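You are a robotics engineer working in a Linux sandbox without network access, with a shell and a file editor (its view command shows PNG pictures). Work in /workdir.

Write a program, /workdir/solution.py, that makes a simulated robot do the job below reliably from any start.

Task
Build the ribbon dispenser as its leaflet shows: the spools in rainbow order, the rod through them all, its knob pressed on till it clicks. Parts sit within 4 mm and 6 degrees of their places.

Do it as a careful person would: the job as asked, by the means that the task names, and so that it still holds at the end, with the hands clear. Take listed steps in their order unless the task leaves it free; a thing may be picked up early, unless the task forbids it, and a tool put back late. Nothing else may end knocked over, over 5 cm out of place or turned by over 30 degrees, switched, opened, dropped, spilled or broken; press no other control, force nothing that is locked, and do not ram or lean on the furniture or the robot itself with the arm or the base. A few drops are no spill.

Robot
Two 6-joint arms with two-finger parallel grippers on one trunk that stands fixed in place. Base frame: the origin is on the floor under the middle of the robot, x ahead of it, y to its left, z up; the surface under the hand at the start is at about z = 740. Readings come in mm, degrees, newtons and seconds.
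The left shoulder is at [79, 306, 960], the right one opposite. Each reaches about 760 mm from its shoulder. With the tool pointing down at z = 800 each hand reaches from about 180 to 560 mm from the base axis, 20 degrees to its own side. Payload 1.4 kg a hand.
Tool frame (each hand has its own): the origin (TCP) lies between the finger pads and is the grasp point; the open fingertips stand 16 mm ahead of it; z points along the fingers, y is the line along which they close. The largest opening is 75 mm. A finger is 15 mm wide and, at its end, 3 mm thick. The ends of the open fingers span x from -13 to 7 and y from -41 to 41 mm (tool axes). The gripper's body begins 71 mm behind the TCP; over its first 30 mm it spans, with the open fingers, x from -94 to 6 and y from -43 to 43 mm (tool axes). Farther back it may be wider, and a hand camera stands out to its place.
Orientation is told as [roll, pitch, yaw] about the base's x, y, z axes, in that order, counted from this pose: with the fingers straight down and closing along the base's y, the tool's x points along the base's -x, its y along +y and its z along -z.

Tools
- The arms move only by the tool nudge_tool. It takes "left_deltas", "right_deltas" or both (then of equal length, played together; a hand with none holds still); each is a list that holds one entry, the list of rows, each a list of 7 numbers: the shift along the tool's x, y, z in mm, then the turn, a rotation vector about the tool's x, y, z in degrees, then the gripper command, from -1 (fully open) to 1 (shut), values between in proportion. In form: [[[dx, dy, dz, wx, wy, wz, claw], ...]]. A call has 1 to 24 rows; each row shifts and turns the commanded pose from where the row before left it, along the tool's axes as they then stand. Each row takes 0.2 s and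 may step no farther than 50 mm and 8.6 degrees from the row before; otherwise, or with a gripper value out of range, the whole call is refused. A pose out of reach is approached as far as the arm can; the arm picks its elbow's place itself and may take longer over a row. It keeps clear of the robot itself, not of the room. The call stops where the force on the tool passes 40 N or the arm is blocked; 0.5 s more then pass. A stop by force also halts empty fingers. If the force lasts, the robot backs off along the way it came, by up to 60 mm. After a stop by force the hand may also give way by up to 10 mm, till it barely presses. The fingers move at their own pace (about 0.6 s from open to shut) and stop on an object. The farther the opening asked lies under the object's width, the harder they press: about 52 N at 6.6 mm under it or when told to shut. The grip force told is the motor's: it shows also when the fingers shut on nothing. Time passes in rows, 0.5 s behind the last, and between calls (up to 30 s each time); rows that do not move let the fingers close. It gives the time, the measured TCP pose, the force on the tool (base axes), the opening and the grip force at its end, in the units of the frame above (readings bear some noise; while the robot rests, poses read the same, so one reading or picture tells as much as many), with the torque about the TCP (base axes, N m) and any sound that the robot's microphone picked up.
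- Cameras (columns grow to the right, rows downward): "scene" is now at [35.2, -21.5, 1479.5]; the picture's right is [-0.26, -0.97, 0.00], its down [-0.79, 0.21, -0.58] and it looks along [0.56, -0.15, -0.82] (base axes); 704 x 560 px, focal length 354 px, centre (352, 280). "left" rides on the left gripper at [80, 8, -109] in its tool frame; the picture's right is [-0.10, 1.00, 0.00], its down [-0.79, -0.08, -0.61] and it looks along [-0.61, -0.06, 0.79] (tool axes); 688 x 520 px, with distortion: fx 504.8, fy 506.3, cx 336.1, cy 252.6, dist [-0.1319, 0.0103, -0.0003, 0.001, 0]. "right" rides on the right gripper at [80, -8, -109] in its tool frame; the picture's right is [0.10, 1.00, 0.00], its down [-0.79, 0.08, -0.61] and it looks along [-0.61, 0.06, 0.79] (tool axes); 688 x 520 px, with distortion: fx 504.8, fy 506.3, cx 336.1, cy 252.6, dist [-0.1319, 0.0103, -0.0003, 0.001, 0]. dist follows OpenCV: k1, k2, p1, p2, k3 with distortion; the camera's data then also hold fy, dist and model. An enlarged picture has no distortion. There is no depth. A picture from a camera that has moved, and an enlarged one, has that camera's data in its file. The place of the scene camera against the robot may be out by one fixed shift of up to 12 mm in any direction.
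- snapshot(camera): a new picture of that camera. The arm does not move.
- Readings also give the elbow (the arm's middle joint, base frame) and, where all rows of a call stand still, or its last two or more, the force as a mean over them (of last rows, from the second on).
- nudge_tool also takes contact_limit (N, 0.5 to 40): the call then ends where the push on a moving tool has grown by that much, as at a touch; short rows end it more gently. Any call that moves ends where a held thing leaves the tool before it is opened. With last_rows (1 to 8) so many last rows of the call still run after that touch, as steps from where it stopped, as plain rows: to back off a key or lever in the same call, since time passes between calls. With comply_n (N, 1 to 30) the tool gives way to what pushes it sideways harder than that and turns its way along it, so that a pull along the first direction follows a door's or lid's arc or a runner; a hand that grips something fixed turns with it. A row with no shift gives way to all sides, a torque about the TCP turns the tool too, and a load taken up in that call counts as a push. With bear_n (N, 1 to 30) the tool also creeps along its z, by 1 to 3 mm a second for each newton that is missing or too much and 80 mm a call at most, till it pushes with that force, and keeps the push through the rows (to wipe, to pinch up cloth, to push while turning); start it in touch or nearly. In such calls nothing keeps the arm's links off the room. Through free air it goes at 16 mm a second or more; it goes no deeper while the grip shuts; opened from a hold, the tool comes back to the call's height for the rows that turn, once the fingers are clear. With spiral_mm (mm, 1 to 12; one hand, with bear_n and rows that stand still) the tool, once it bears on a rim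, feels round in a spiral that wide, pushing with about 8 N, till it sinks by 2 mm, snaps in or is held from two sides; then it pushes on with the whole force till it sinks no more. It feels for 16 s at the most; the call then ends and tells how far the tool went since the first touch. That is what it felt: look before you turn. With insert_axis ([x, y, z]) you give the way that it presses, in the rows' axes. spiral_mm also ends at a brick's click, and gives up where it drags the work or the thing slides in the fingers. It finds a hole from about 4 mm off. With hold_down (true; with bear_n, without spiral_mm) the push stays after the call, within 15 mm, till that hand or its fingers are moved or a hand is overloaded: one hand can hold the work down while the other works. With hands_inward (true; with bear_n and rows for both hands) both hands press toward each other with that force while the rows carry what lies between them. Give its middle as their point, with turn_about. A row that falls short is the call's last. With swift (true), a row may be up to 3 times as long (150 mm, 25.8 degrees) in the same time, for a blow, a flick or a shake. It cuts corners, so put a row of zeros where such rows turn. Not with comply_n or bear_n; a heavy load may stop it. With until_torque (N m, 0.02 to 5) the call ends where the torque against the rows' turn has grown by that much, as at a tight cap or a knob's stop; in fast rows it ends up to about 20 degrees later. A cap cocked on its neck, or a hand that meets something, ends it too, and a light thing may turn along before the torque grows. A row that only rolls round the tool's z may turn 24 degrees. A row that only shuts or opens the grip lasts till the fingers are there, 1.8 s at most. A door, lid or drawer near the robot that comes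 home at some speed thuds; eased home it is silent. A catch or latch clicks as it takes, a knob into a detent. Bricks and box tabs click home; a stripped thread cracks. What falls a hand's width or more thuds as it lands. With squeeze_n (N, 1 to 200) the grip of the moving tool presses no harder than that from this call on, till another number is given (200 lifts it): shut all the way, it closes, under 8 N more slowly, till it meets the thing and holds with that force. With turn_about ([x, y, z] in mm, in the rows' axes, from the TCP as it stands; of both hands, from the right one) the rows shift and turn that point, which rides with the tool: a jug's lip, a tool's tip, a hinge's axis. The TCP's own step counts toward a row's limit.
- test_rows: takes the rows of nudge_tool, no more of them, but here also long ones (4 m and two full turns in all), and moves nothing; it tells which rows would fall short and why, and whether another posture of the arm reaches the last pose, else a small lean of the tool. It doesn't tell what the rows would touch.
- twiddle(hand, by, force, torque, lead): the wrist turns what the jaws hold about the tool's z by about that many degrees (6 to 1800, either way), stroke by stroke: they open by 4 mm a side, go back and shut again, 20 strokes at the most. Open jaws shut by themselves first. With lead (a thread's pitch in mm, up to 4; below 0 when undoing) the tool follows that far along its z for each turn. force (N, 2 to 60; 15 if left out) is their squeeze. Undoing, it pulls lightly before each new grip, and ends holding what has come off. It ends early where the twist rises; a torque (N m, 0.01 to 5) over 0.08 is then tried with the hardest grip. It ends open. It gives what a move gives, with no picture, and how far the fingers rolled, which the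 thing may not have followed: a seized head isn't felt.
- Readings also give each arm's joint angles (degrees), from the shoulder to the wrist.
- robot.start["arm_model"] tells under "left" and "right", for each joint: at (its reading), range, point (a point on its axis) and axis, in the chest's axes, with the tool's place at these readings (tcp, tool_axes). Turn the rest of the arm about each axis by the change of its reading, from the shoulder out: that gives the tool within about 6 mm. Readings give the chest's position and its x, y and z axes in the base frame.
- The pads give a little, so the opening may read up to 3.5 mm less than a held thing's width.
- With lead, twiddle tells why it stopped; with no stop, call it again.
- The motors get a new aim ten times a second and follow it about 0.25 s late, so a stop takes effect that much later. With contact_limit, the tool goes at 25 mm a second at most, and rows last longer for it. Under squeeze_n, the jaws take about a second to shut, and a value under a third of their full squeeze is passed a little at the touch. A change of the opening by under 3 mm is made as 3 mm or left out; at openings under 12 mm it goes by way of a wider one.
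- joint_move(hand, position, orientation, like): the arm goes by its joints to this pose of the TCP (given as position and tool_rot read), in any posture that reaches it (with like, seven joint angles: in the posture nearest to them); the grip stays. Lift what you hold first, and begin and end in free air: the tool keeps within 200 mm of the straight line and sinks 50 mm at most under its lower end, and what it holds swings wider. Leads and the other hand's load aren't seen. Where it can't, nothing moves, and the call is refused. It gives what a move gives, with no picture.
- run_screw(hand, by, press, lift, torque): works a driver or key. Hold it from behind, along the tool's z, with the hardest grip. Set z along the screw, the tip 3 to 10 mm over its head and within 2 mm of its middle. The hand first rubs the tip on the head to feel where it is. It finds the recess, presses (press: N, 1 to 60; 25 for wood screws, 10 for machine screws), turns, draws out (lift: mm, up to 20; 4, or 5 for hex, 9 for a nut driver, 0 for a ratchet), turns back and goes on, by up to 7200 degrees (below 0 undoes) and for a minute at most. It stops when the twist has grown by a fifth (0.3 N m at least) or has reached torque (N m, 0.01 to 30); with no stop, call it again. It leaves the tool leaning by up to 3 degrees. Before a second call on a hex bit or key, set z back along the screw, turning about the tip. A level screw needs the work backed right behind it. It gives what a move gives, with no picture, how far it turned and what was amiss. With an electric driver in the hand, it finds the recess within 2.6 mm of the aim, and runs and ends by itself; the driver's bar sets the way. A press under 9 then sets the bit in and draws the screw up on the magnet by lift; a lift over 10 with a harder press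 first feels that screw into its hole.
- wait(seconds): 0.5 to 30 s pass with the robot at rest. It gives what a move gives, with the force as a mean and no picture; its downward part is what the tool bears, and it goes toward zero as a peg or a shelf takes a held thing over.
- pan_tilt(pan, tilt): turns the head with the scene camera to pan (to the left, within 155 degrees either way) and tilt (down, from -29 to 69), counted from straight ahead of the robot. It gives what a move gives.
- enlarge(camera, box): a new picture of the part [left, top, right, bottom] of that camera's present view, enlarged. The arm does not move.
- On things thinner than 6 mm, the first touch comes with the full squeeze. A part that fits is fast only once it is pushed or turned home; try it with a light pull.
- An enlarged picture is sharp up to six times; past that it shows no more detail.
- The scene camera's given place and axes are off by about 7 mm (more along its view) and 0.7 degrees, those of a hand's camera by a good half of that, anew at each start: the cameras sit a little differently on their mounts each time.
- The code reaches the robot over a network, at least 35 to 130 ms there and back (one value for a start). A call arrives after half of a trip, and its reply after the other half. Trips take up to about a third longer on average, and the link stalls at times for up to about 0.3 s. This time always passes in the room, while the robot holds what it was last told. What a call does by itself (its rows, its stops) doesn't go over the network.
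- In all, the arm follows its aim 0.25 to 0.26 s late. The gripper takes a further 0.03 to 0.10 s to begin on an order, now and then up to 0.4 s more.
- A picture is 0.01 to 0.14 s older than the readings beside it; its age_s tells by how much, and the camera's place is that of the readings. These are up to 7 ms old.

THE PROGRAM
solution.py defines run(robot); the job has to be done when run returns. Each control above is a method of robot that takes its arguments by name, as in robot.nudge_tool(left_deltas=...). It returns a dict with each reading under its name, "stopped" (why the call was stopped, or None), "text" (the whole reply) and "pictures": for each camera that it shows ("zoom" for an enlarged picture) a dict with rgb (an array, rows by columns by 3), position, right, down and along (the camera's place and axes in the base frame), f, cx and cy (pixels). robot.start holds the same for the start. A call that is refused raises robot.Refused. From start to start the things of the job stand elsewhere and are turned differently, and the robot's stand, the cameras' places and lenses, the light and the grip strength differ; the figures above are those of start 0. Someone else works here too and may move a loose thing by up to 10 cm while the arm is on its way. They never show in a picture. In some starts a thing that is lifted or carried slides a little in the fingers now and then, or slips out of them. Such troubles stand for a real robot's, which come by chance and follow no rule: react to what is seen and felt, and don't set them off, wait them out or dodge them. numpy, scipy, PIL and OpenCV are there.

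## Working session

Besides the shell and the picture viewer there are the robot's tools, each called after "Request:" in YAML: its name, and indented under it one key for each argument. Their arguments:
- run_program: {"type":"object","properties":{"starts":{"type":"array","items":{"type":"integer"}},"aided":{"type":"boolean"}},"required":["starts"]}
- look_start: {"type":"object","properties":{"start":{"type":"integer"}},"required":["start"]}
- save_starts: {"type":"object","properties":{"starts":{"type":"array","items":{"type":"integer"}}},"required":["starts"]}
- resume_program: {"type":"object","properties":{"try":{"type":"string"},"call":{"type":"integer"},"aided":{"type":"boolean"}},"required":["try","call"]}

Start 0 reads:
clock: 0.0
left_position: [303.0, 394.9, 966.9]
left_tool_rot: [0.6, -0.1, 0.1]
left_ft_force: [-0.5, 0.6, 0.6]
left_wrist_torque: [0.0, -0.03, 0.01]
left_width: 74.9
left_gripper_force: 0.0
left_joint angles: [-18.0, 6.3, 0.0, 100.9, 72.5, 90.5, -17.9]
left_elbow: [106.9, 315.2, 1221.9]
right_position: [333.3, -330.4, 967.9]
right_tool_rot: [0.2, 0.0, 0.3]
right_ft_force: [-1.0, 0.4, 0.6]
right_wrist_torque: [-0.01, -0.01, -0.03]
right_width: 74.9
right_gripper_force: 0.1
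right_joint angles: [-5.5, 10.2, 0.0, 96.2, 73.6, 89.8, -5.8]
right_elbow: [125.9, -306.1, 1220.1]
chest position: [0.1, 0.1, 960.0]
chest axes: [[1.0, 0.0, 0.0], [0.0, 1.0, 0.0], [0.0, 0.0, 1.0]]
head pan, tilt: [-14.9, 54.7]
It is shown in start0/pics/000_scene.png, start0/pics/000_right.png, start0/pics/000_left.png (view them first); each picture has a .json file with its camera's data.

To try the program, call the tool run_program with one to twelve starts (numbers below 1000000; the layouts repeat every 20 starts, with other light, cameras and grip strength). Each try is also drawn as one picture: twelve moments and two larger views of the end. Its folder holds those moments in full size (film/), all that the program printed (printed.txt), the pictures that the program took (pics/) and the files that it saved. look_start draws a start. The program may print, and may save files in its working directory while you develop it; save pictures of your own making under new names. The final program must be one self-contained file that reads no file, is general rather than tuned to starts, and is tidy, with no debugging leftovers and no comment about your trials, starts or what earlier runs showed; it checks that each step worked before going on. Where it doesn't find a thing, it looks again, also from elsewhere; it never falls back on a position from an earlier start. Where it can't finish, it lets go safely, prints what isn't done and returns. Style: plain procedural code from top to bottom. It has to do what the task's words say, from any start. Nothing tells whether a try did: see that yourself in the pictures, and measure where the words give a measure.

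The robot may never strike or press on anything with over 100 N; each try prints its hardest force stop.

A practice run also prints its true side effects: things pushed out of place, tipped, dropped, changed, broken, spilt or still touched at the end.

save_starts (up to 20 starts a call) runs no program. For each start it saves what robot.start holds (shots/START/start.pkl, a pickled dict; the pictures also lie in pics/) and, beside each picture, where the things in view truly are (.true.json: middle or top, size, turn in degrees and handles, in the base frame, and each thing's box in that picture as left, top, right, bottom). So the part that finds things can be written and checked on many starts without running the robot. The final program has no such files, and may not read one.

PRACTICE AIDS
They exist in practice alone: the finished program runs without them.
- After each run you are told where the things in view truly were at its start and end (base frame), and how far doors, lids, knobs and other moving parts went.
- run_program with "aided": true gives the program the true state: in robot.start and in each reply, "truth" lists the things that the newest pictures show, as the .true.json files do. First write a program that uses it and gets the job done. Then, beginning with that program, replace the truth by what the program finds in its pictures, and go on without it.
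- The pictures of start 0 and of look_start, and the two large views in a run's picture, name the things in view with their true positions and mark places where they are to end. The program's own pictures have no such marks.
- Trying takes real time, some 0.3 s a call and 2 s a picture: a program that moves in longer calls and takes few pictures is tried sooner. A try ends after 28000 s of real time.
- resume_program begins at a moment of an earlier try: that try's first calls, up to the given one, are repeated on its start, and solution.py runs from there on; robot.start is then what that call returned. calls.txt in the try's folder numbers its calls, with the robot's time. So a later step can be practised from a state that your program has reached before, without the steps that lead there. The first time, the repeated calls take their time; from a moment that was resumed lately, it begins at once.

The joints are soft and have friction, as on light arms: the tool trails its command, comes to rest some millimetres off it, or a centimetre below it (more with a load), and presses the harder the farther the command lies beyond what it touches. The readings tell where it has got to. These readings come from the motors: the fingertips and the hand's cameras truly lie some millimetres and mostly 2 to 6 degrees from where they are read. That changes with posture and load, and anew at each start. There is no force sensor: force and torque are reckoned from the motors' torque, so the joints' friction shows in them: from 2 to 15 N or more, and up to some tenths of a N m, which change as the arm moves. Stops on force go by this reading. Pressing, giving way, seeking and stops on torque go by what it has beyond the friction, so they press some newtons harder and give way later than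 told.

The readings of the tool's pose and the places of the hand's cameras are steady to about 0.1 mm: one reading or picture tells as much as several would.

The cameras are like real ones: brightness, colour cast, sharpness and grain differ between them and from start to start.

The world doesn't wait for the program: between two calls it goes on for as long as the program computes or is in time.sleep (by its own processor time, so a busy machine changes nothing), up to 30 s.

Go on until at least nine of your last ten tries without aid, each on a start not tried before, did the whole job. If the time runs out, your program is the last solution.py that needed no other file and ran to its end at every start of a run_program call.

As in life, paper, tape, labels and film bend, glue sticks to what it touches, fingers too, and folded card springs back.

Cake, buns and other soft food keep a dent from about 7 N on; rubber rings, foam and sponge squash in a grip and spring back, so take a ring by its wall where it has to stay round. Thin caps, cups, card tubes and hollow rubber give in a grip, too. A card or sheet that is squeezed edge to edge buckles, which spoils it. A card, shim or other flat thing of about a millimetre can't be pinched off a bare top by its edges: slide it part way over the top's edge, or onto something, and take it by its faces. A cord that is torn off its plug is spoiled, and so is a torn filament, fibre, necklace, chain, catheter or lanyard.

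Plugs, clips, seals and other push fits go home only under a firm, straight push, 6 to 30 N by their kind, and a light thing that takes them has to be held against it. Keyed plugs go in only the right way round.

```bash
cd /workdir; ls -laR . | head -50; cat start0/pics/*.json; nproc; free -g; python3 -V
```

```text
.:
total 16
drwxr-xr-x  4 agent agent 4096 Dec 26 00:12 .
drwxr-xr-x 22 root  root  4096 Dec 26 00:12 ..
drwxr-xr-x  2 agent agent 4096 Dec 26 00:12 pics
drwxr-xr-x  3 agent agent 4096 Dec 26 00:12 start0

./pics:
total 8
drwxr-xr-x 2 agent agent 4096 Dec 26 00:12 .
drwxr-xr-x 4 agent agent 4096 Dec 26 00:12 ..

./start0:
total 12
drwxr-xr-x 3 agent agent 4096 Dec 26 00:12 .
drwxr-xr-x 4 agent agent 4096 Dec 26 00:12 ..
drwxr-xr-x 2 agent agent 4096 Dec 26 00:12 pics

./start0/pics:
total 1416
drwxr-xr-x 2 agent agent   4096 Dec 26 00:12 .
drwxr-xr-x 3 agent agent   4096 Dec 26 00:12 ..
-rw-r--r-- 1 agent agent    275 Jan  1  1970 000_left.json
-rw-r--r-- 1 agent agent 359235 Jan  1  1970 000_left.png
-rw-r--r-- 1 agent agent    275 Jan  1  1970 000_right.json
-rw-r--r-- 1 agent agent 459871 Jan  1  1970 000_right.png
-rw-r--r-- 1 agent agent    195 Jan  1  1970 000_scene.json
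-rw-r--r-- 1 agent agent 603884 Jan  1  1970 000_scene.png
{"position": [222.8, 401.4, 1075.9], "right": [0.0963, 0.9953, 0.0105], "down": [0.7856, -0.0825, 0.6132], "along": [0.6112, -0.0508, -0.7898], "f": 504.8, "cx": 336.1, "cy": 252.6, "fy": 506.3, "dist": [-0.1319, 0.0103, -0.0003, 0.001, 0], "model": "radial", "age_s": 0.045}{"position": [253.0, -339.2, 1076.5], "right": [-0.1026, 0.9947, 0.0026], "down": [0.7865, 0.0796, 0.6126], "along": [0.6091, 0.0649, -0.7904], "f": 504.8, "cx": 336.1, "cy": 252.6, "fy": 506.3, "dist": [-0.1319, 0.0103, -0.0003, 0.001, 0], "model": "radial", "age_s": 0.044}{"position": [35.2, -21.5, 1479.5], "right": [-0.2566, -0.9665, 0.0], "down": [-0.7893, 0.2095, -0.5772], "along": [0.5579, -0.1481, -0.8166], "f": 353.6, "cx": 352.0, "cy": 280.0, "age_s": 0.04}2
               total        used        free      shared  buff/cache   available
Mem:               3           0           3           0           0           3
Swap:              0           0           0
Python 3.13.15
```

View /workdir/start0/pics/000_scene.png

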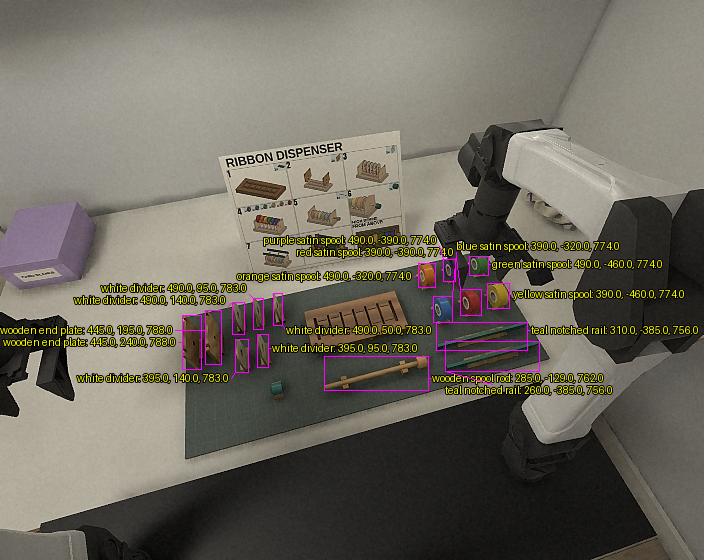

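View /workdir/start0/pics/000_right.png

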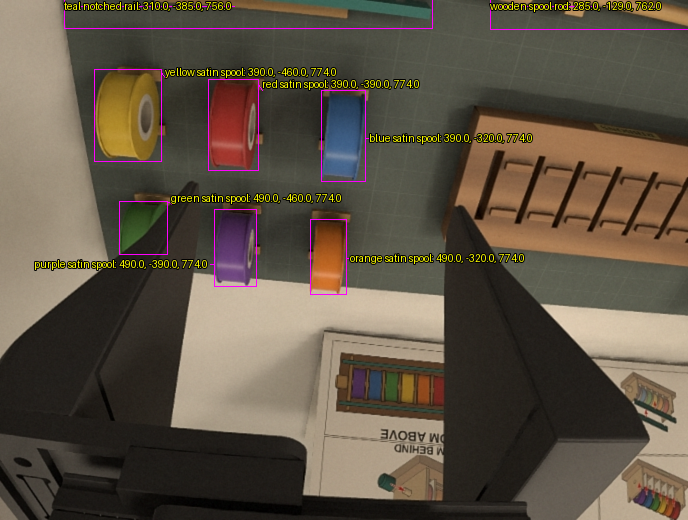

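View /workdir/start0/pics/000_left.png

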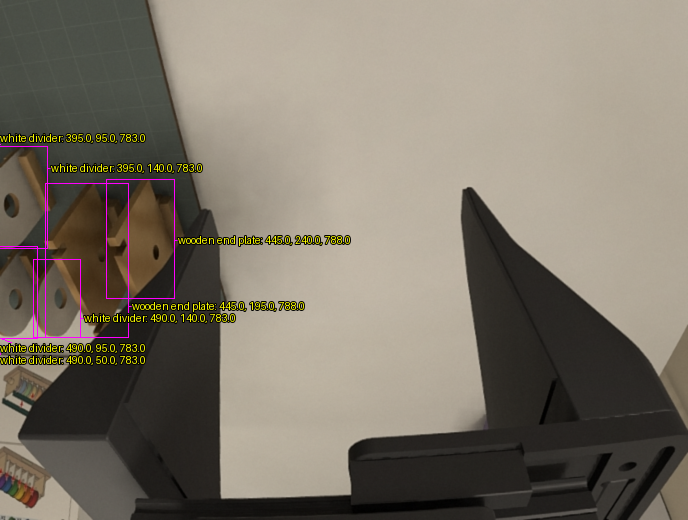

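Request:
save_starts:
  starts: [0,1,2,3,4,5,6,7,8,9,10,11,12,13,14,15,16,17,18,19]

```text
shots/0: start.pkl, pics/000_scene.true.json, pics/000_right.true.json, pics/000_left.true.json
shots/1: start.pkl, pics/000_scene.true.json, pics/000_right.true.json, pics/000_left.true.json
shots/2: start.pkl, pics/000_scene.true.json, pics/000_right.true.json, pics/000_left.true.json
shots/3: start.pkl, pics/000_scene.true.json, pics/000_right.true.json, pics/000_left.true.json
shots/4: start.pkl, pics/000_scene.true.json, pics/000_right.true.json, pics/000_left.true.json
shots/5: start.pkl, pics/000_scene.true.json, pics/000_right.true.json, pics/000_left.true.json
shots/6: start.pkl, pics/000_scene.true.json, pics/000_right.true.json, pics/000_left.true.json
shots/7: start.pkl, pics/000_scene.true.json, pics/000_right.true.json, pics/000_left.true.json
shots/8: start.pkl, pics/000_scene.true.json, pics/000_right.true.json, pics/000_left.true.json
shots/9: start.pkl, pics/000_scene.true.json, pics/000_right.true.json, pics/000_left.true.json
shots/10: start.pkl, pics/000_scene.true.json, pics/000_right.true.json, pics/000_left.true.json
shots/11: start.pkl, pics/000_scene.true.json, pics/000_right.true.json, pics/000_left.true.json
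shots/12: start.pkl, pics/000_scene.true.json, pics/000_right.true.json, pics/000_left.true.json
shots/13: start.pkl, pics/000_scene.true.json, pics/000_right.true.json, pics/000_left.true.json
shots/14: start.pkl, pics/000_scene.true.json, pics/000_right.true.json, pics/000_left.true.json
shots/15: start.pkl, pics/000_scene.true.json, pics/000_right.true.json, pics/000_left.true.json
shots/16: start.pkl, pics/000_scene.true.json, pics/000_right.true.json, pics/000_left.true.json
shots/17: start.pkl, pics/000_scene.true.json, pics/000_right.true.json, pics/000_left.true.json
shots/18: start.pkl, pics/000_scene.true.json, pics/000_right.true.json, pics/000_left.true.json
shots/19: start.pkl, pics/000_scene.true.json, pics/000_right.true.json, pics/000_left.true.json
```

```bash
cd /workdir; ls -R shots | head -40; cat shots/0/pics/*scene*.true.json; python3 -c "
import pickle
d=pickle.load(open('shots/0/start.pkl','rb'))
for k,v in d.items():
    if k=='pictures':
        for c,p in v.items(): print(c,{a:(b if a!='rgb' else b.shape) for a,b in p.items()})
    else: print(k,':',v)
"; pip list 2>/dev/null
```

```text
shots:
0
1
10
11
12
13
14
15
16
17
18
19
2
3
4
5
6
7
8
9

shots/0:
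pics
start.pkl

shots/0/pics:
000_left.json
000_left.png
000_left.true.json
000_right.json
000_right.png
000_right.true.json
000_scene.json
000_scene.png
000_scene.true.json

shots/1:
pics
start.pkl
{"time_s": 0.0, "things": [{"name": "wooden end plate", "centre": [445.0, 240.0, 788.0], "size": [6.0, 96.0, 84.0], "yaw": -90.0, "tilt": 0, "foot_top_z": [746.0, 830.0], "box": [182, 315, 201, 369]}, {"name": "wooden end plate", "centre": [445.0, 195.0, 788.0], "size": [6.0, 96.0, 84.0], "yaw": -90.0, "tilt": 0, "foot_top_z": [746.0, 830.0], "box": [205, 310, 221, 364]}, {"name": "white divider", "centre": [490.0, 140.0, 783.0], "size": [4.0, 56.0, 74.0], "yaw": -90.0, "tilt": 0, "foot_top_z": [746.0, 820.0], "box": [232, 302, 244, 334]}, {"name": "white divider", "centre": [490.0, 95.0, 783.0], "size": [4.0, 56.0, 74.0], "yaw": -90.0, "tilt": 0, "foot_top_z": [746.0, 820.0], "box": [253, 298, 263, 329]}, {"name": "white divider", "centre": [490.0, 50.0, 783.0], "size": [4.0, 56.0, 74.0], "yaw": -90.0, "tilt": 0, "foot_top_z": [746.0, 820.0], "box": [273, 293, 282, 325]}, {"name": "white divider", "centre": [395.0, 140.0, 783.0], "size": [4.0, 56.0, 74.0], "yaw": -90.0, "tilt": 0, "foot_top_z": [746.0, 820.0], "box": [235, 339, 248, 372]}, {"name": "white divider", "centre": [395.0, 95.0, 783.0], "size": [4.0, 56.0, 74.0], "yaw": -90.0, "tilt": 0, "foot_top_z": [746.0, 820.0], "box": [257, 334, 268, 367]}, {"name": "red satin spool", "centre": [390.0, -390.0, 774.0], "size": [56.0, 56.0, 22.0], "yaw": 180.0, "tilt": 90, "foot_top_z": [746.0, 802.0], "box": [460, 289, 481, 315]}, {"name": "orange satin spool", "centre": [490.0, -320.0, 774.0], "size": [56.0, 56.0, 22.0], "yaw": 180.0, "tilt": 90, "foot_top_z": [746.0, 802.0], "box": [418, 263, 435, 287]}, {"name": "yellow satin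 spool", "centre": [390.0, -460.0, 774.0], "size": [56.0, 56.0, 22.0], "yaw": 180.0, "tilt": 90, "foot_top_z": [746.0, 802.0], "box": [487, 283, 509, 308]}, {"name": "green satin spool", "centre": [490.0, -460.0, 774.0], "size": [56.0, 56.0, 22.0], "yaw": 180.0, "tilt": 90, "foot_top_z": [746.0, 802.0], "box": [469, 256, 488, 275]}, {"name": "blue satin spool", "centre": [390.0, -320.0, 774.0], "size": [56.0, 56.0, 22.0], "yaw": 180.0, "tilt": 90, "foot_top_z": [746.0, 802.0], "box": [433, 296, 452, 322]}, {"name": "purple satin spool", "centre": [490.0, -390.0, 774.0], "size": [56.0, 56.0, 22.0], "yaw": 180.0, "tilt": 90, "foot_top_z": [746.0, 802.0], "box": [443, 259, 455, 281]}, {"name": "wooden spool rod", "centre": [285.0, -129.0, 762.0], "size": [24.0, 24.0, 226.0], "yaw": -16.0, "tilt": 90, "foot_top_z": [750.0, 774.0], "box": [324, 356, 428, 390]}, {"name": "teal notched rail", "centre": [310.0, -385.0, 756.0], "size": [216.0, 6.0, 20.0], "yaw": -90.0, "tilt": 0, "foot_top_z": [746.0, 766.0], "box": [436, 322, 527, 350]}, {"name": "teal notched rail", "centre": [260.0, -385.0, 756.0], "size": [216.0, 6.0, 20.0], "yaw": -90.0, "tilt": 0, "foot_top_z": [746.0, 766.0], "box": [445, 341, 539, 371]}]}stopped : None
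text : clock: 0.0
left_position: [303.0, 394.9, 966.9]
left_tool_rot: [0.6, -0.1, 0.1]
left_ft_force: [-0.5, 0.6, 0.6]
left_wrist_torque: [0.0, -0.03, 0.01]
left_width: 74.9
left_gripper_force: 0.0
left_joint angles: [-18.0, 6.3, 0.0, 100.9, 72.5, 90.5, -17.9]
left_elbow: [106.9, 315.2, 1221.9]
right_position: [333.3, -330.4, 967.9]
right_tool_rot: [0.2, 0.0, 0.3]
right_ft_force: [-1.0, 0.4, 0.6]
right_wrist_torque: [-0.01, -0.01, -0.03]
right_width: 74.9
right_gripper_force: 0.1
right_joint angles: [-5.5, 10.2, 0.0, 96.2, 73.6, 89.8, -5.8]
right_elbow: [125.9, -306.1, 1220.1]
chest position: [0.1, 0.1, 960.0]
chest axes: [[1.0, 0.0, 0.0], [0.0, 1.0, 0.0], [0.0, 0.0, 1.0]]
head pan, tilt: [-14.9, 54.7]
clock : 0.0
left_position : [303.0, 394.9, 966.9]
left_tool_rot : [0.6, -0.1, 0.1]
left_ft_force : [-0.5, 0.6, 0.6]
left_wrist_torque : [0.0, -0.03, 0.01]
left_width : 74.9
left_gripper_force : 0.0
left_joint angles : [-18.0, 6.3, 0.0, 100.9, 72.5, 90.5, -17.9]
left_elbow : [106.9, 315.2, 1221.9]
right_position : [333.3, -330.4, 967.9]
right_tool_rot : [0.2, 0.0, 0.3]
right_ft_force : [-1.0, 0.4, 0.6]
right_wrist_torque : [-0.01, -0.01, -0.03]
right_width : 74.9
right_gripper_force : 0.1
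right_joint angles : [-5.5, 10.2, 0.0, 96.2, 73.6, 89.8, -5.8]
right_elbow : [125.9, -306.1, 1220.1]
chest position : [0.1, 0.1, 960.0]
chest axes : [[1.0, 0.0, 0.0], [0.0, 1.0, 0.0], [0.0, 0.0, 1.0]]
head pan, tilt : [-14.9, 54.7]
scene {'position': array([  35.2,  -21.5, 1479.5]), 'right': array([-0.2566, -0.9665,  0.    ]), 'down': array([-0.7893,  0.2095, -0.5772]), 'along': array([ 0.5579, -0.1481, -0.8166]), 'f': 353.6, 'cx': 352.0, 'cy': 280.0, 'age_s': 0.04, 'rgb': (560, 704, 3)}
right {'position': array([ 253. , -339.2, 1076.5]), 'right': array([-0.1026,  0.9947,  0.0026]), 'down': array([0.7865, 0.0796, 0.6126]), 'along': array([ 0.6091,  0.0649, -0.7904]), 'f': 504.8, 'cx': 336.1, 'cy': 252.6, 'fy': 506.3, 'dist': array([-0.1319,  0.0103, -0.0003,  0.001 ,  0.    ]), 'model': 'radial', 'age_s': 0.044, 'rgb': (520, 688, 3)}
left {'position': array([ 222.8,  401.4, 1075.9]), 'right': array([0.0963, 0.9953, 0.0105]), 'down': array([ 0.7856, -0.0825,  0.6132]), 'along': array([ 0.6112, -0.0508, -0.7898]), 'f': 504.8, 'cx': 336.1, 'cy': 252.6, 'fy': 506.3, 'dist': array([-0.1319,  0.0103, -0.0003,  0.001 ,  0.    ]), 'model': 'radial', 'age_s': 0.045, 'rgb': (520, 688, 3)}
arm_model : {'left': {'at': [-17.98, 6.32, 0.0, 100.85, 72.51, 90.53, -17.92], 'range': [[-148.0, 173.0], [-88.0, 118.0], [0.0, 0.0], [2.0, 175.0], [-88.0, 88.0], [2.0, 178.0], [-118.0, 118.0]], 'point': [[60.0, 300.0, -40.9], [79.0, 306.2, 0.0], [79.0, 306.2, 0.0], [106.7, 315.1, 262.4], [346.2, 392.9, 247.4], [384.1, 405.2, 173.6], [346.6, 393.4, 138.1]], 'axis': [[0.0, 0.0, -1.0], [-0.3087, 0.9512, 0.0], [0.0, 0.0, 0.0], [-0.3087, 0.9512, 0.0], [-0.3087, 0.9512, 0.0], [0.9511, 0.3087, 0.0056], [-0.0025, -0.0105, 0.9999]], 'slides': [False, False, False, False, False, False, False], 'tcp': [303.0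, 394.7, 7.0], 'tool_axes': [[-1.0, -0.0011, -0.0025], [-0.0011, 0.9999, 0.0105], [0.0025, 0.0105, -0.9999]]}, 'right': {'at': [-5.49, 10.2, 0.0, 96.19, 73.61, 89.82, -5.79], 'range': [[-148.0, 173.0], [-88.0, 118.0], [0.0, 0.0], [2.0, 175.0], [-88.0, 88.0], [2.0, 178.0], [-118.0, 118.0]], 'point': [[60.0, -300.0, -40.9], [79.9, -301.9, 0.0], [79.9, -301.9, 0.0], [126.4, -306.4, 259.8], [377.2, -330.4, 248.3], [416.6, -334.2, 174.3], [377.3, -330.4, 139.0]], 'axis': [[0.0, 0.0, 1.0], [0.0956, 0.9954, 0.0], [0.0, 0.0, 0.0], [0.0956, 0.9954, 0.0], [0.0956, 0.9954, 0.0], [-0.9954, 0.0956, -0.0001], [0.0004, 0.003, -1.0]], 'slides': [False, False, False, False, False, False, False], 'tcp': [333.3, -330.2, 8.0], 'tool_axes': [[-1.0, -0.0053, -0.0004], [-0.0053, 1.0, 0.003], [0.0004, 0.003, -1.0]]}}
```

View /workdir/pics/sheet0.png

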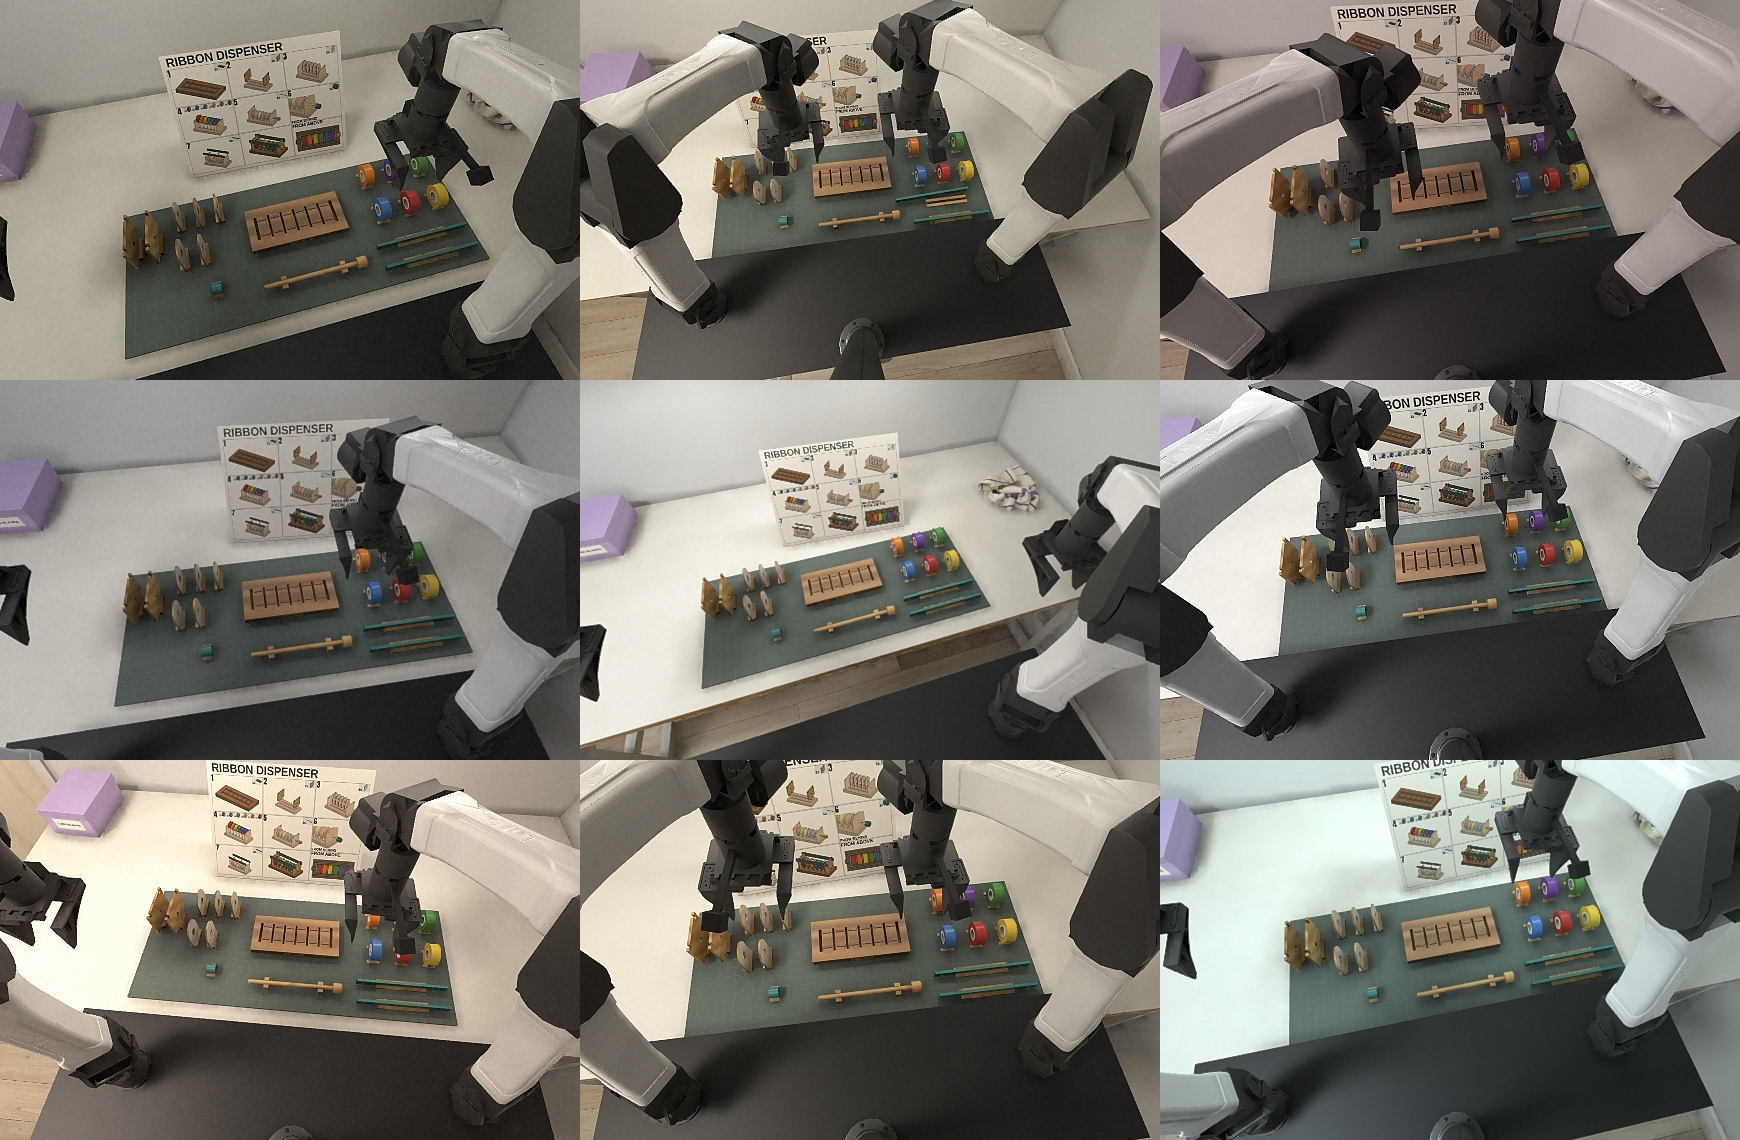

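```bash
cd /workdir; cat > solution.py <<'EOF'
import numpy as np, json
def run(robot):
    print(robot.start.keys())
    print(json.dumps(robot.start.get('truth'), default=str))
    r = robot.enlarge(camera='scene', box=[215,125,410,280])
    print(r['text'])
    print({k:(v if k!='rgb' else v.shape) for k,v in r['pictures']['zoom'].items()})
    for box in ([222,140,322,220],[310,130,410,210],[230,195,330,275],[315,185,415,265],
                [175,285,295,380],[295,275,415,370],[410,245,520,335],[255,345,375,420],[330,335,440,410],[430,305,545,390]):
        robot.enlarge(camera='scene', box=box)
EOF
```

```text
(no output)
```

Request:
run_program:
  starts: [0]
  aided: true

```text
start 0: the program ran to its end; ended at 1 s after 11 calls; force stops 0; side effects: none; picture: runs/002_start0/film.png
truly, at the start (base frame, mm): wooden end plate middle [445.0, 240.0, 788.0], turned -90.0 degrees; wooden end plate middle [445.0, 195.0, 788.0], turned -90.0 degrees; white divider middle [490.0, 140.0, 783.0], turned -90.0 degrees; white divider middle [490.0, 95.0, 783.0], turned -90.0 degrees; white divider middle [490.0, 50.0, 783.0], turned -90.0 degrees; white divider middle [395.0, 140.0, 783.0], turned -90.0 degrees; white divider middle [395.0, 95.0, 783.0], turned -90.0 degrees; red satin spool middle [390.0, -390.0, 774.0], turned 180.0 degrees; orange satin spool middle [490.0, -320.0, 774.0], turned 180.0 degrees; yellow satin spool middle [390.0, -460.0, 774.0], turned 180.0 degrees; green satin spool middle [490.0, -460.0, 774.0], turned 180.0 degrees; blue satin spool middle [390.0, -320.0, 774.0], turned 180.0 degrees; purple satin spool middle [490.0, -390.0, 774.0], turned 180.0 degrees; wooden spool rod middle [285.0, -129.0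, 762.0], turned -16.0 degrees; teal notched rail middle [310.0, -385.0, 756.0], turned -90.0 degrees; teal notched rail middle [260.0, -385.0, 756.0], turned -90.0 degrees
truly, at the end (base frame, mm): wooden end plate middle [445.0, 240.0, 788.0], turned -90.0 degrees; wooden end plate middle [445.0, 195.0, 788.0], turned -90.0 degrees; white divider middle [490.0, 140.0, 783.0], turned -90.0 degrees; white divider middle [490.0, 95.0, 783.0], turned -90.0 degrees; white divider middle [490.0, 50.0, 783.0], turned -90.0 degrees; white divider middle [395.0, 140.0, 783.0], turned -90.0 degrees; white divider middle [395.0, 95.0, 783.0], turned -90.0 degrees; red satin spool middle [390.0, -390.0, 774.0], turned 180.0 degrees; orange satin spool middle [490.0, -320.0, 774.0], turned 180.0 degrees; yellow satin spool middle [390.0, -460.0, 774.0], turned 180.0 degrees; green satin spool middle [490.0, -460.0, 774.0], turned 180.0 degrees; blue satin spool middle [390.0, -320.0, 774.0], turned 180.0 degrees; purple satin spool middle [490.0, -390.0, 774.0], turned 180.0 degrees; wooden spool rod middle [285.0, -129.0, 762.0], turned -16.0 degrees; teal notched rail middle [310.0, -385.0, 756.0], turned -90.0 degrees; teal notched rail middle [260.0, -385.0, 756.0], turned -90.0 degrees
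0.0]}, {"name": "wooden end plate", "centre": [445.0, 195.0, 788.0], "size": [6.0, 96.0, 84.0], "yaw": -90.0, "tilt": 0, "foot_top_z": [746.0, 830.0]}, {"name": "white divider", "centre": [490.0, 140.0, 783.0], "size": [4.0, 56.0, 74.0], "yaw": -90.0, "tilt": 0, "foot_top_z": [746.0, 820.0]}, {"name": "white divider", "centre": [490.0, 95.0, 783.0], "size": [4.0, 56.0, 74.0], "yaw": -90.0, "tilt": 0, "foot_top_z": [746.0, 820.0]}, {"name": "white divider", "centre": [490.0, 50.0, 783.0], "size": [4.0, 56.0, 74.0], "yaw": -90.0, "tilt": 0, "foot_top_z": [746.0, 820.0]}, {"name": "white divider", "centre": [395.0, 140.0, 783.0], "size": [4.0, 56.0, 74.0], "yaw": -90.0, "tilt": 0, "foot_top_z": [746.0, 820.0]}, {"name": "white divider", "centre": [395.0, 95.0, 783.0], "size": [4.0, 56.0, 74.0], "yaw": -90.0, "tilt": 0, "foot_top_z": [746.0, 820.0]}, {"name": "red satin spool", "centre": [390.0, -390.0, 774.0], "size": [56.0, 56.0, 22.0], "yaw": 180.0, "tilt": 90, "foot_top_z": [746.0, 802.0]}, {"name": "orange satin spool", "centre": [490.0, -320.0, 774.0], "size": [56.0, 56.0, 22.0], "yaw": 180.0, "tilt": 90, "foot_top_z": [746.0, 802.0]}, {"name": "yellow satin spool", "centre": [390.0, -460.0, 774.0], "size": [56.0, 56.0, 22.0], "yaw": 180.0, "tilt": 90, "foot_top_z": [746.0, 802.0]}, {"name": "green satin spool", "centre": [490.0, -460.0, 774.0], "size": [56.0, 56.0, 22.0], "yaw": 180.0, "tilt": 90, "foot_top_z": [746.0, 802.0]}, {"name": "blue satin spool", "centre": [390.0, -320.0, 774.0], "size": [56.0, 56.0, 22.0], "yaw": 180.0, "tilt": 90, "foot_top_z": [746.0, 802.0]}, {"name": "purple satin spool", "centre": [490.0, -390.0, 774.0], "size": [56.0, 56.0, 22.0], "yaw": 180.0, "tilt": 90, "foot_top_z": [746.0, 802.0]}, {"name": "wooden spool rod", "centre": [285.0, -129.0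, 762.0], "size": [24.0, 24.0, 226.0], "yaw": -16.0, "tilt": 90, "foot_top_z": [750.0, 774.0]}, {"name": "teal notched rail", "centre": [310.0, -385.0, 756.0], "size": [216.0, 6.0, 20.0], "yaw": -90.0, "tilt": 0, "foot_top_z": [746.0, 766.0]}, {"name": "teal notched rail", "centre": [260.0, -385.0, 756.0], "size": [216.0, 6.0, 20.0], "yaw": -90.0, "tilt": 0, "foot_top_z": [746.0, 766.0]}]
3.61 times; it has an f, cx and cy of its own
{'position': array([  35.2,  -21.5, 1479.5]), 'right': array([-0.2566, -0.9665,  0.    ]), 'down': array([-0.7893,  0.2095, -0.5772]), 'along': array([ 0.5579, -0.1481, -0.8166]), 'f': 1276.4, 'cx': 494.6, 'cy': 559.8, 'age_s': 0.04, 'rgb': (560, 704, 3)}
```

```bash
cd /workdir; ls -R runs/002_start0; cat runs/002_start0/calls.txt; cd runs/002_start0/pics; python3 -c "
import cv2,glob,numpy as np
f=sorted(glob.glob('*zoom*.png'));print(f)
ims=[cv2.resize(cv2.imread(x),(704,560)) for x in f]
cv2.imwrite('/workdir/pics/a.png',np.vstack([np.hstack(ims[1:3]),np.hstack(ims[3:5])]))
cv2.imwrite('/workdir/pics/b.png',np.vstack([np.hstack(ims[5:8]),np.hstack(ims[8:11])]))
"
```

```text
runs/002_start0:
calls.txt
film
film.png
pics
printed.txt
solution.py

runs/002_start0/film:
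00_0s.png
01_0s.png
02_0s.png
03_0s.png
04_0s.png
05_0s.png
06_1s.png
07_1s.png
08_1s.png
09_1s.png
10_1s.png
11_1s.png

runs/002_start0/pics:
000_left.json
000_left.png
000_right.json
000_right.png
000_scene.json
000_scene.png
001_zoom.json
001_zoom.png
002_zoom.json
002_zoom.png
003_zoom.json
003_zoom.png
004_zoom.json
004_zoom.png
005_zoom.json
005_zoom.png
006_zoom.json
006_zoom.png
007_zoom.json
007_zoom.png
008_zoom.json
008_zoom.png
009_zoom.json
009_zoom.png
010_zoom.json
010_zoom.png
011_zoom.json
011_zoom.png
1 0.1 s enlarge
2 0.2 s enlarge
3 0.3 s enlarge
4 0.4 s enlarge
5 0.5 s enlarge
6 0.6 s enlarge
7 0.7 s enlarge
8 0.8 s enlarge
9 0.9 s enlarge
10 1.0 s enlarge
11 1.1 s enlarge
['001_zoom.png', '002_zoom.png', '003_zoom.png', '004_zoom.png', '005_zoom.png', '006_zoom.png', '007_zoom.png', '008_zoom.png', '009_zoom.png', '010_zoom.png', '011_zoom.png']
```

View /workdir/pics/a.png

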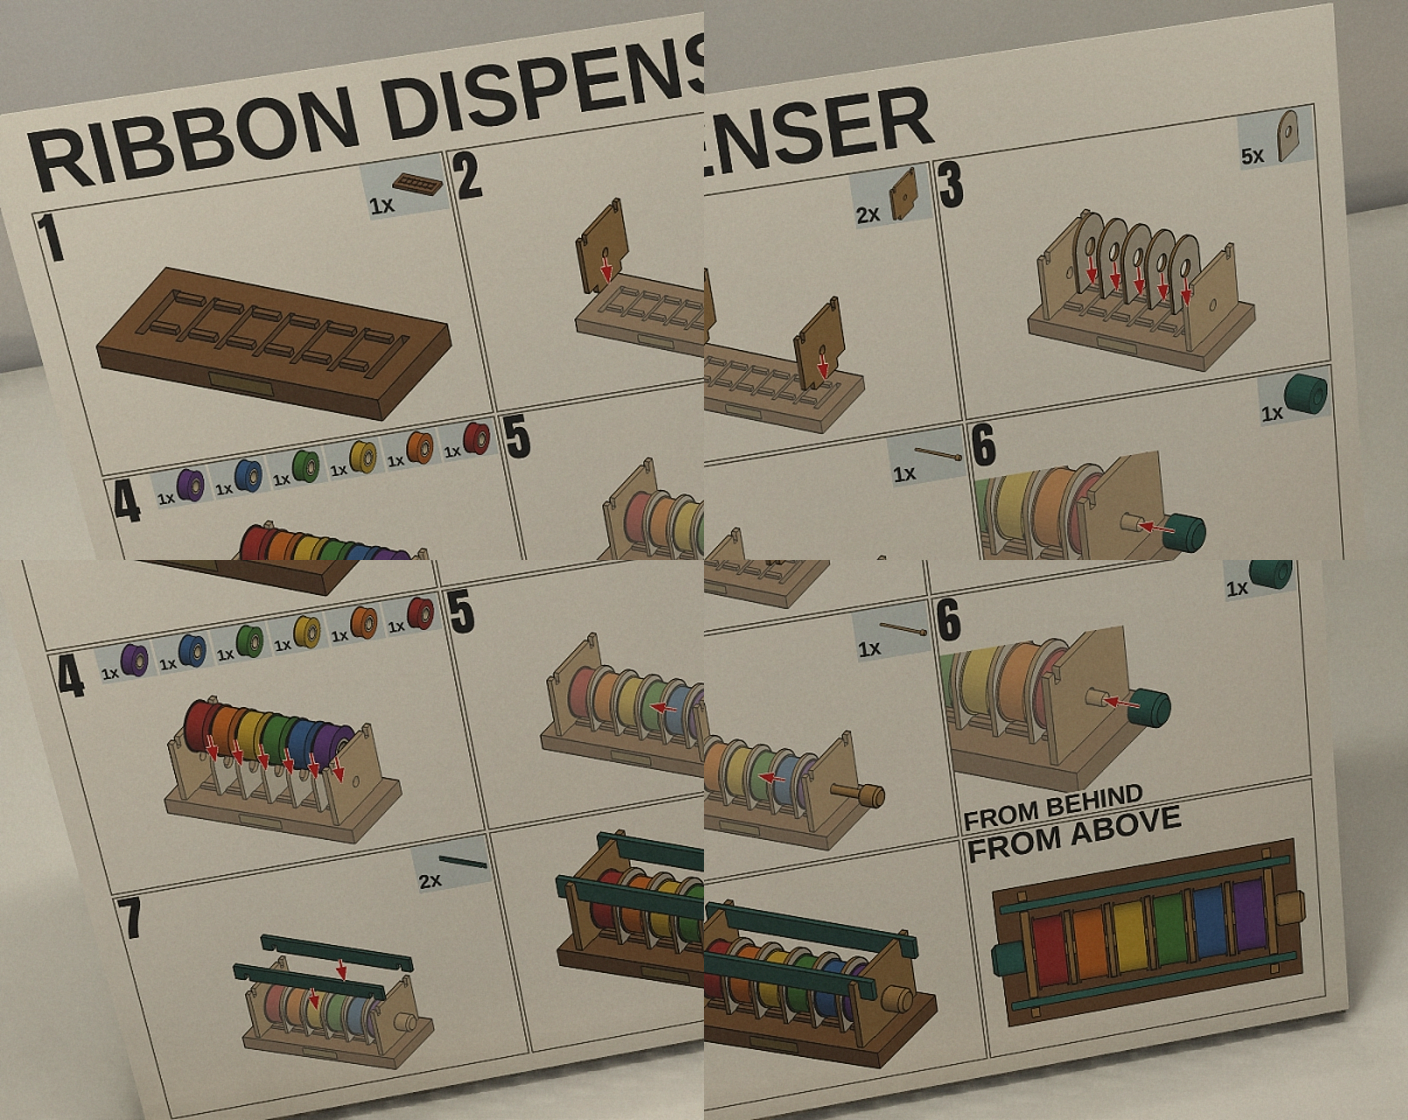

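View /workdir/pics/b.png

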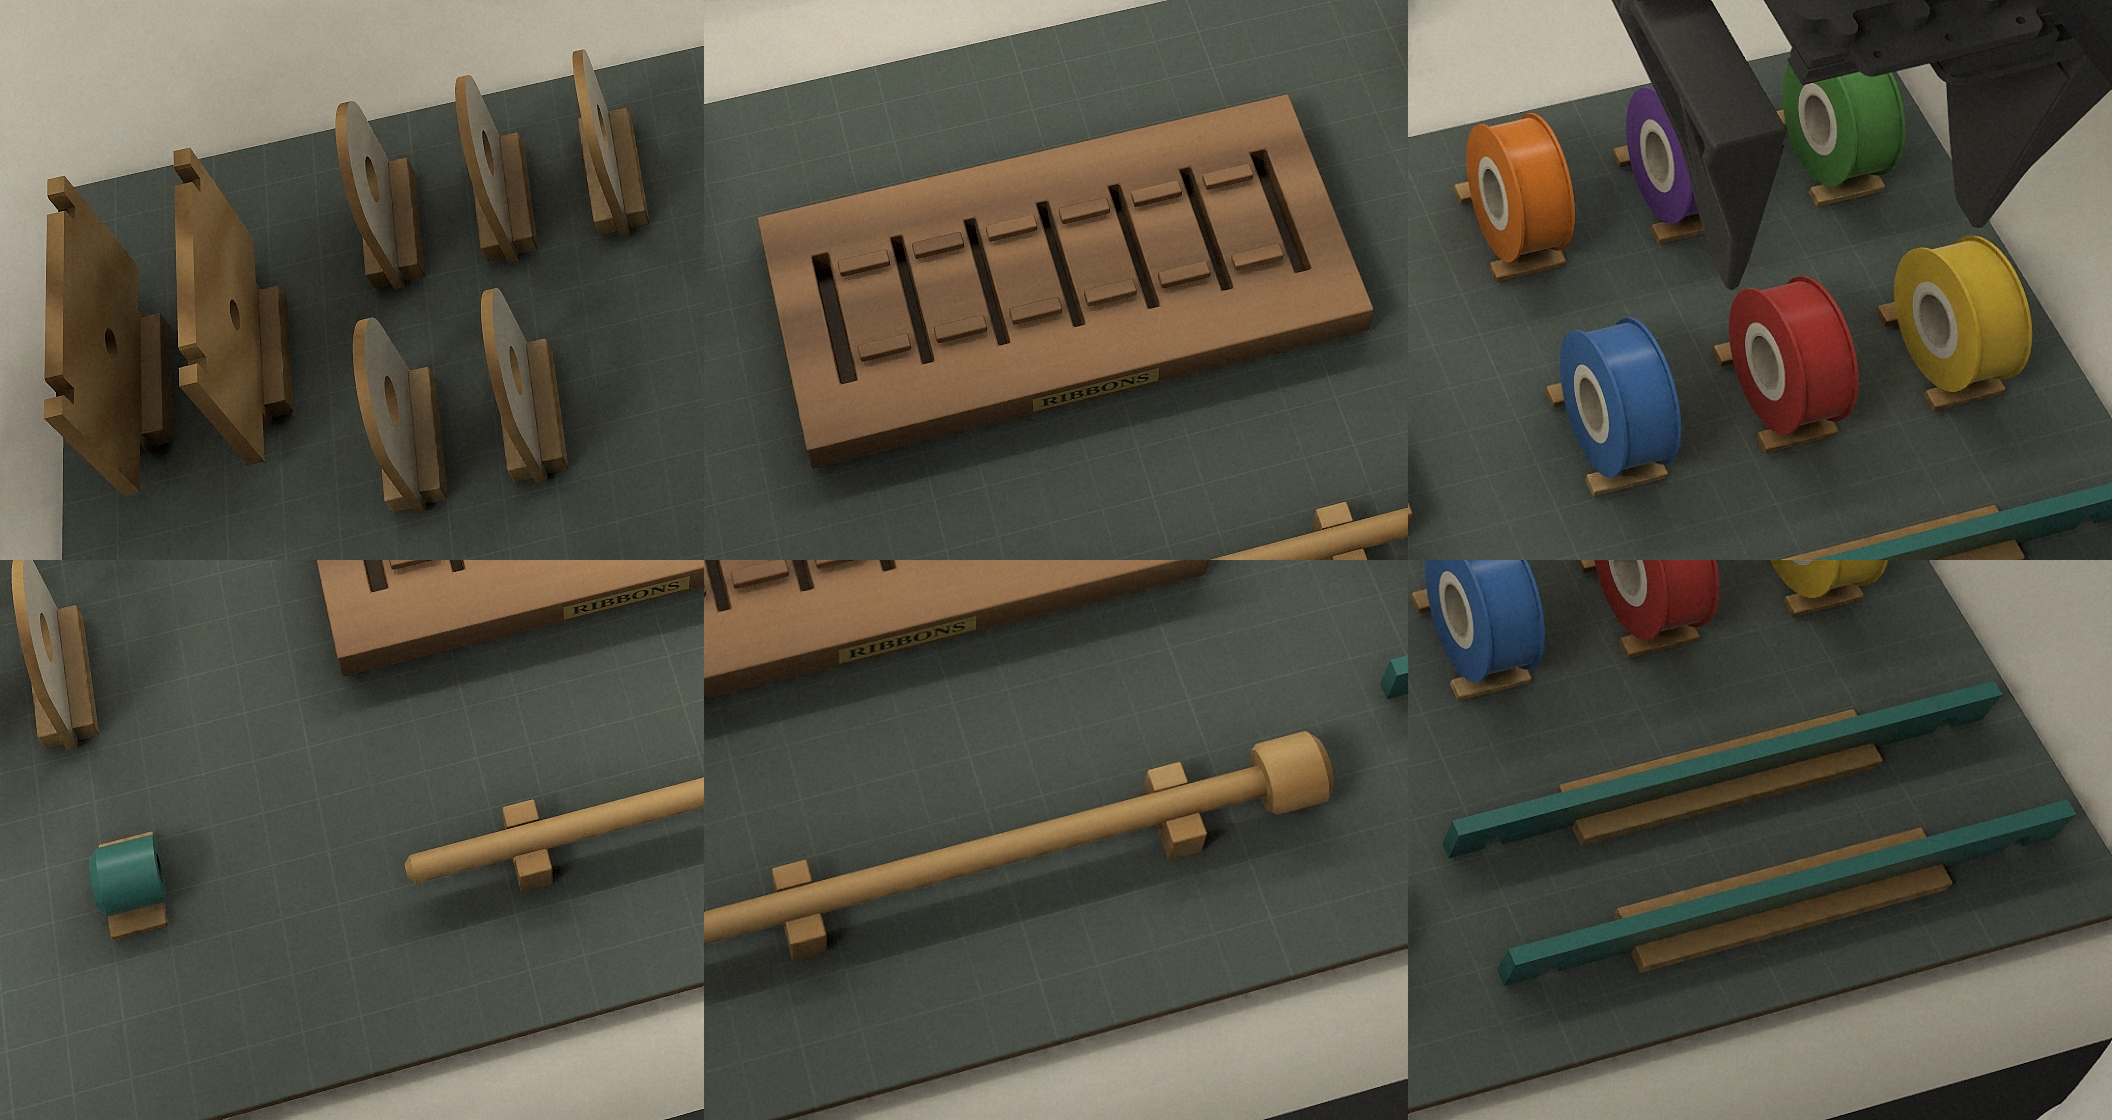

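```bash
cd /workdir; cat > solution.py <<'EOF'
import numpy as np, json, time
def show(tag, r, h='right'):
    print(tag, r['clock'], r[h+'_position'], r[h+'_tool_rot'], r[h+'_ft_force'], r[h+'_width'], r['stopped'])
def run(robot):
    t=time.time()
    r = robot.nudge_tool(right_deltas=[[[0,0,0,0,0,0,-1]]])
    print(time.time()-t, r.keys(), type(r['pictures']), r['pictures'].keys())
    print(r['text'])
    for i in range(3):
        r = robot.nudge_tool(right_deltas=[[[0,0,0,0,0,0,-1]]]); show('still', r)
    r = robot.nudge_tool(right_deltas=[[[0,40,10,0,0,0,-1]]*5]); show('y200', r)
    print(r['text'])
    for i in range(2):
        r = robot.nudge_tool(right_deltas=[[[0,0,0,0,0,0,-1]]]); show('still', r)
    for d in ([0,1,0],[0,-1,0],[1,0,0],[-1,0,0],[0,0,1],[0,0,-1]):
        for i in range(7):
            r = robot.nudge_tool(right_deltas=[[d+[0,0,0,-1]]]); show(str(d), r)
    print(time.time()-t)
    r=robot.wait(seconds=2); show('wait',r)
    print(robot.test_rows(right_deltas=[[[0,0,0,0,0,90,-1],[-300,0,0,0,0,0,-1]]])['text'])
    print([x for x in dir(robot) if not x.startswith('_')])
EOF
```

```text
(no output)
```

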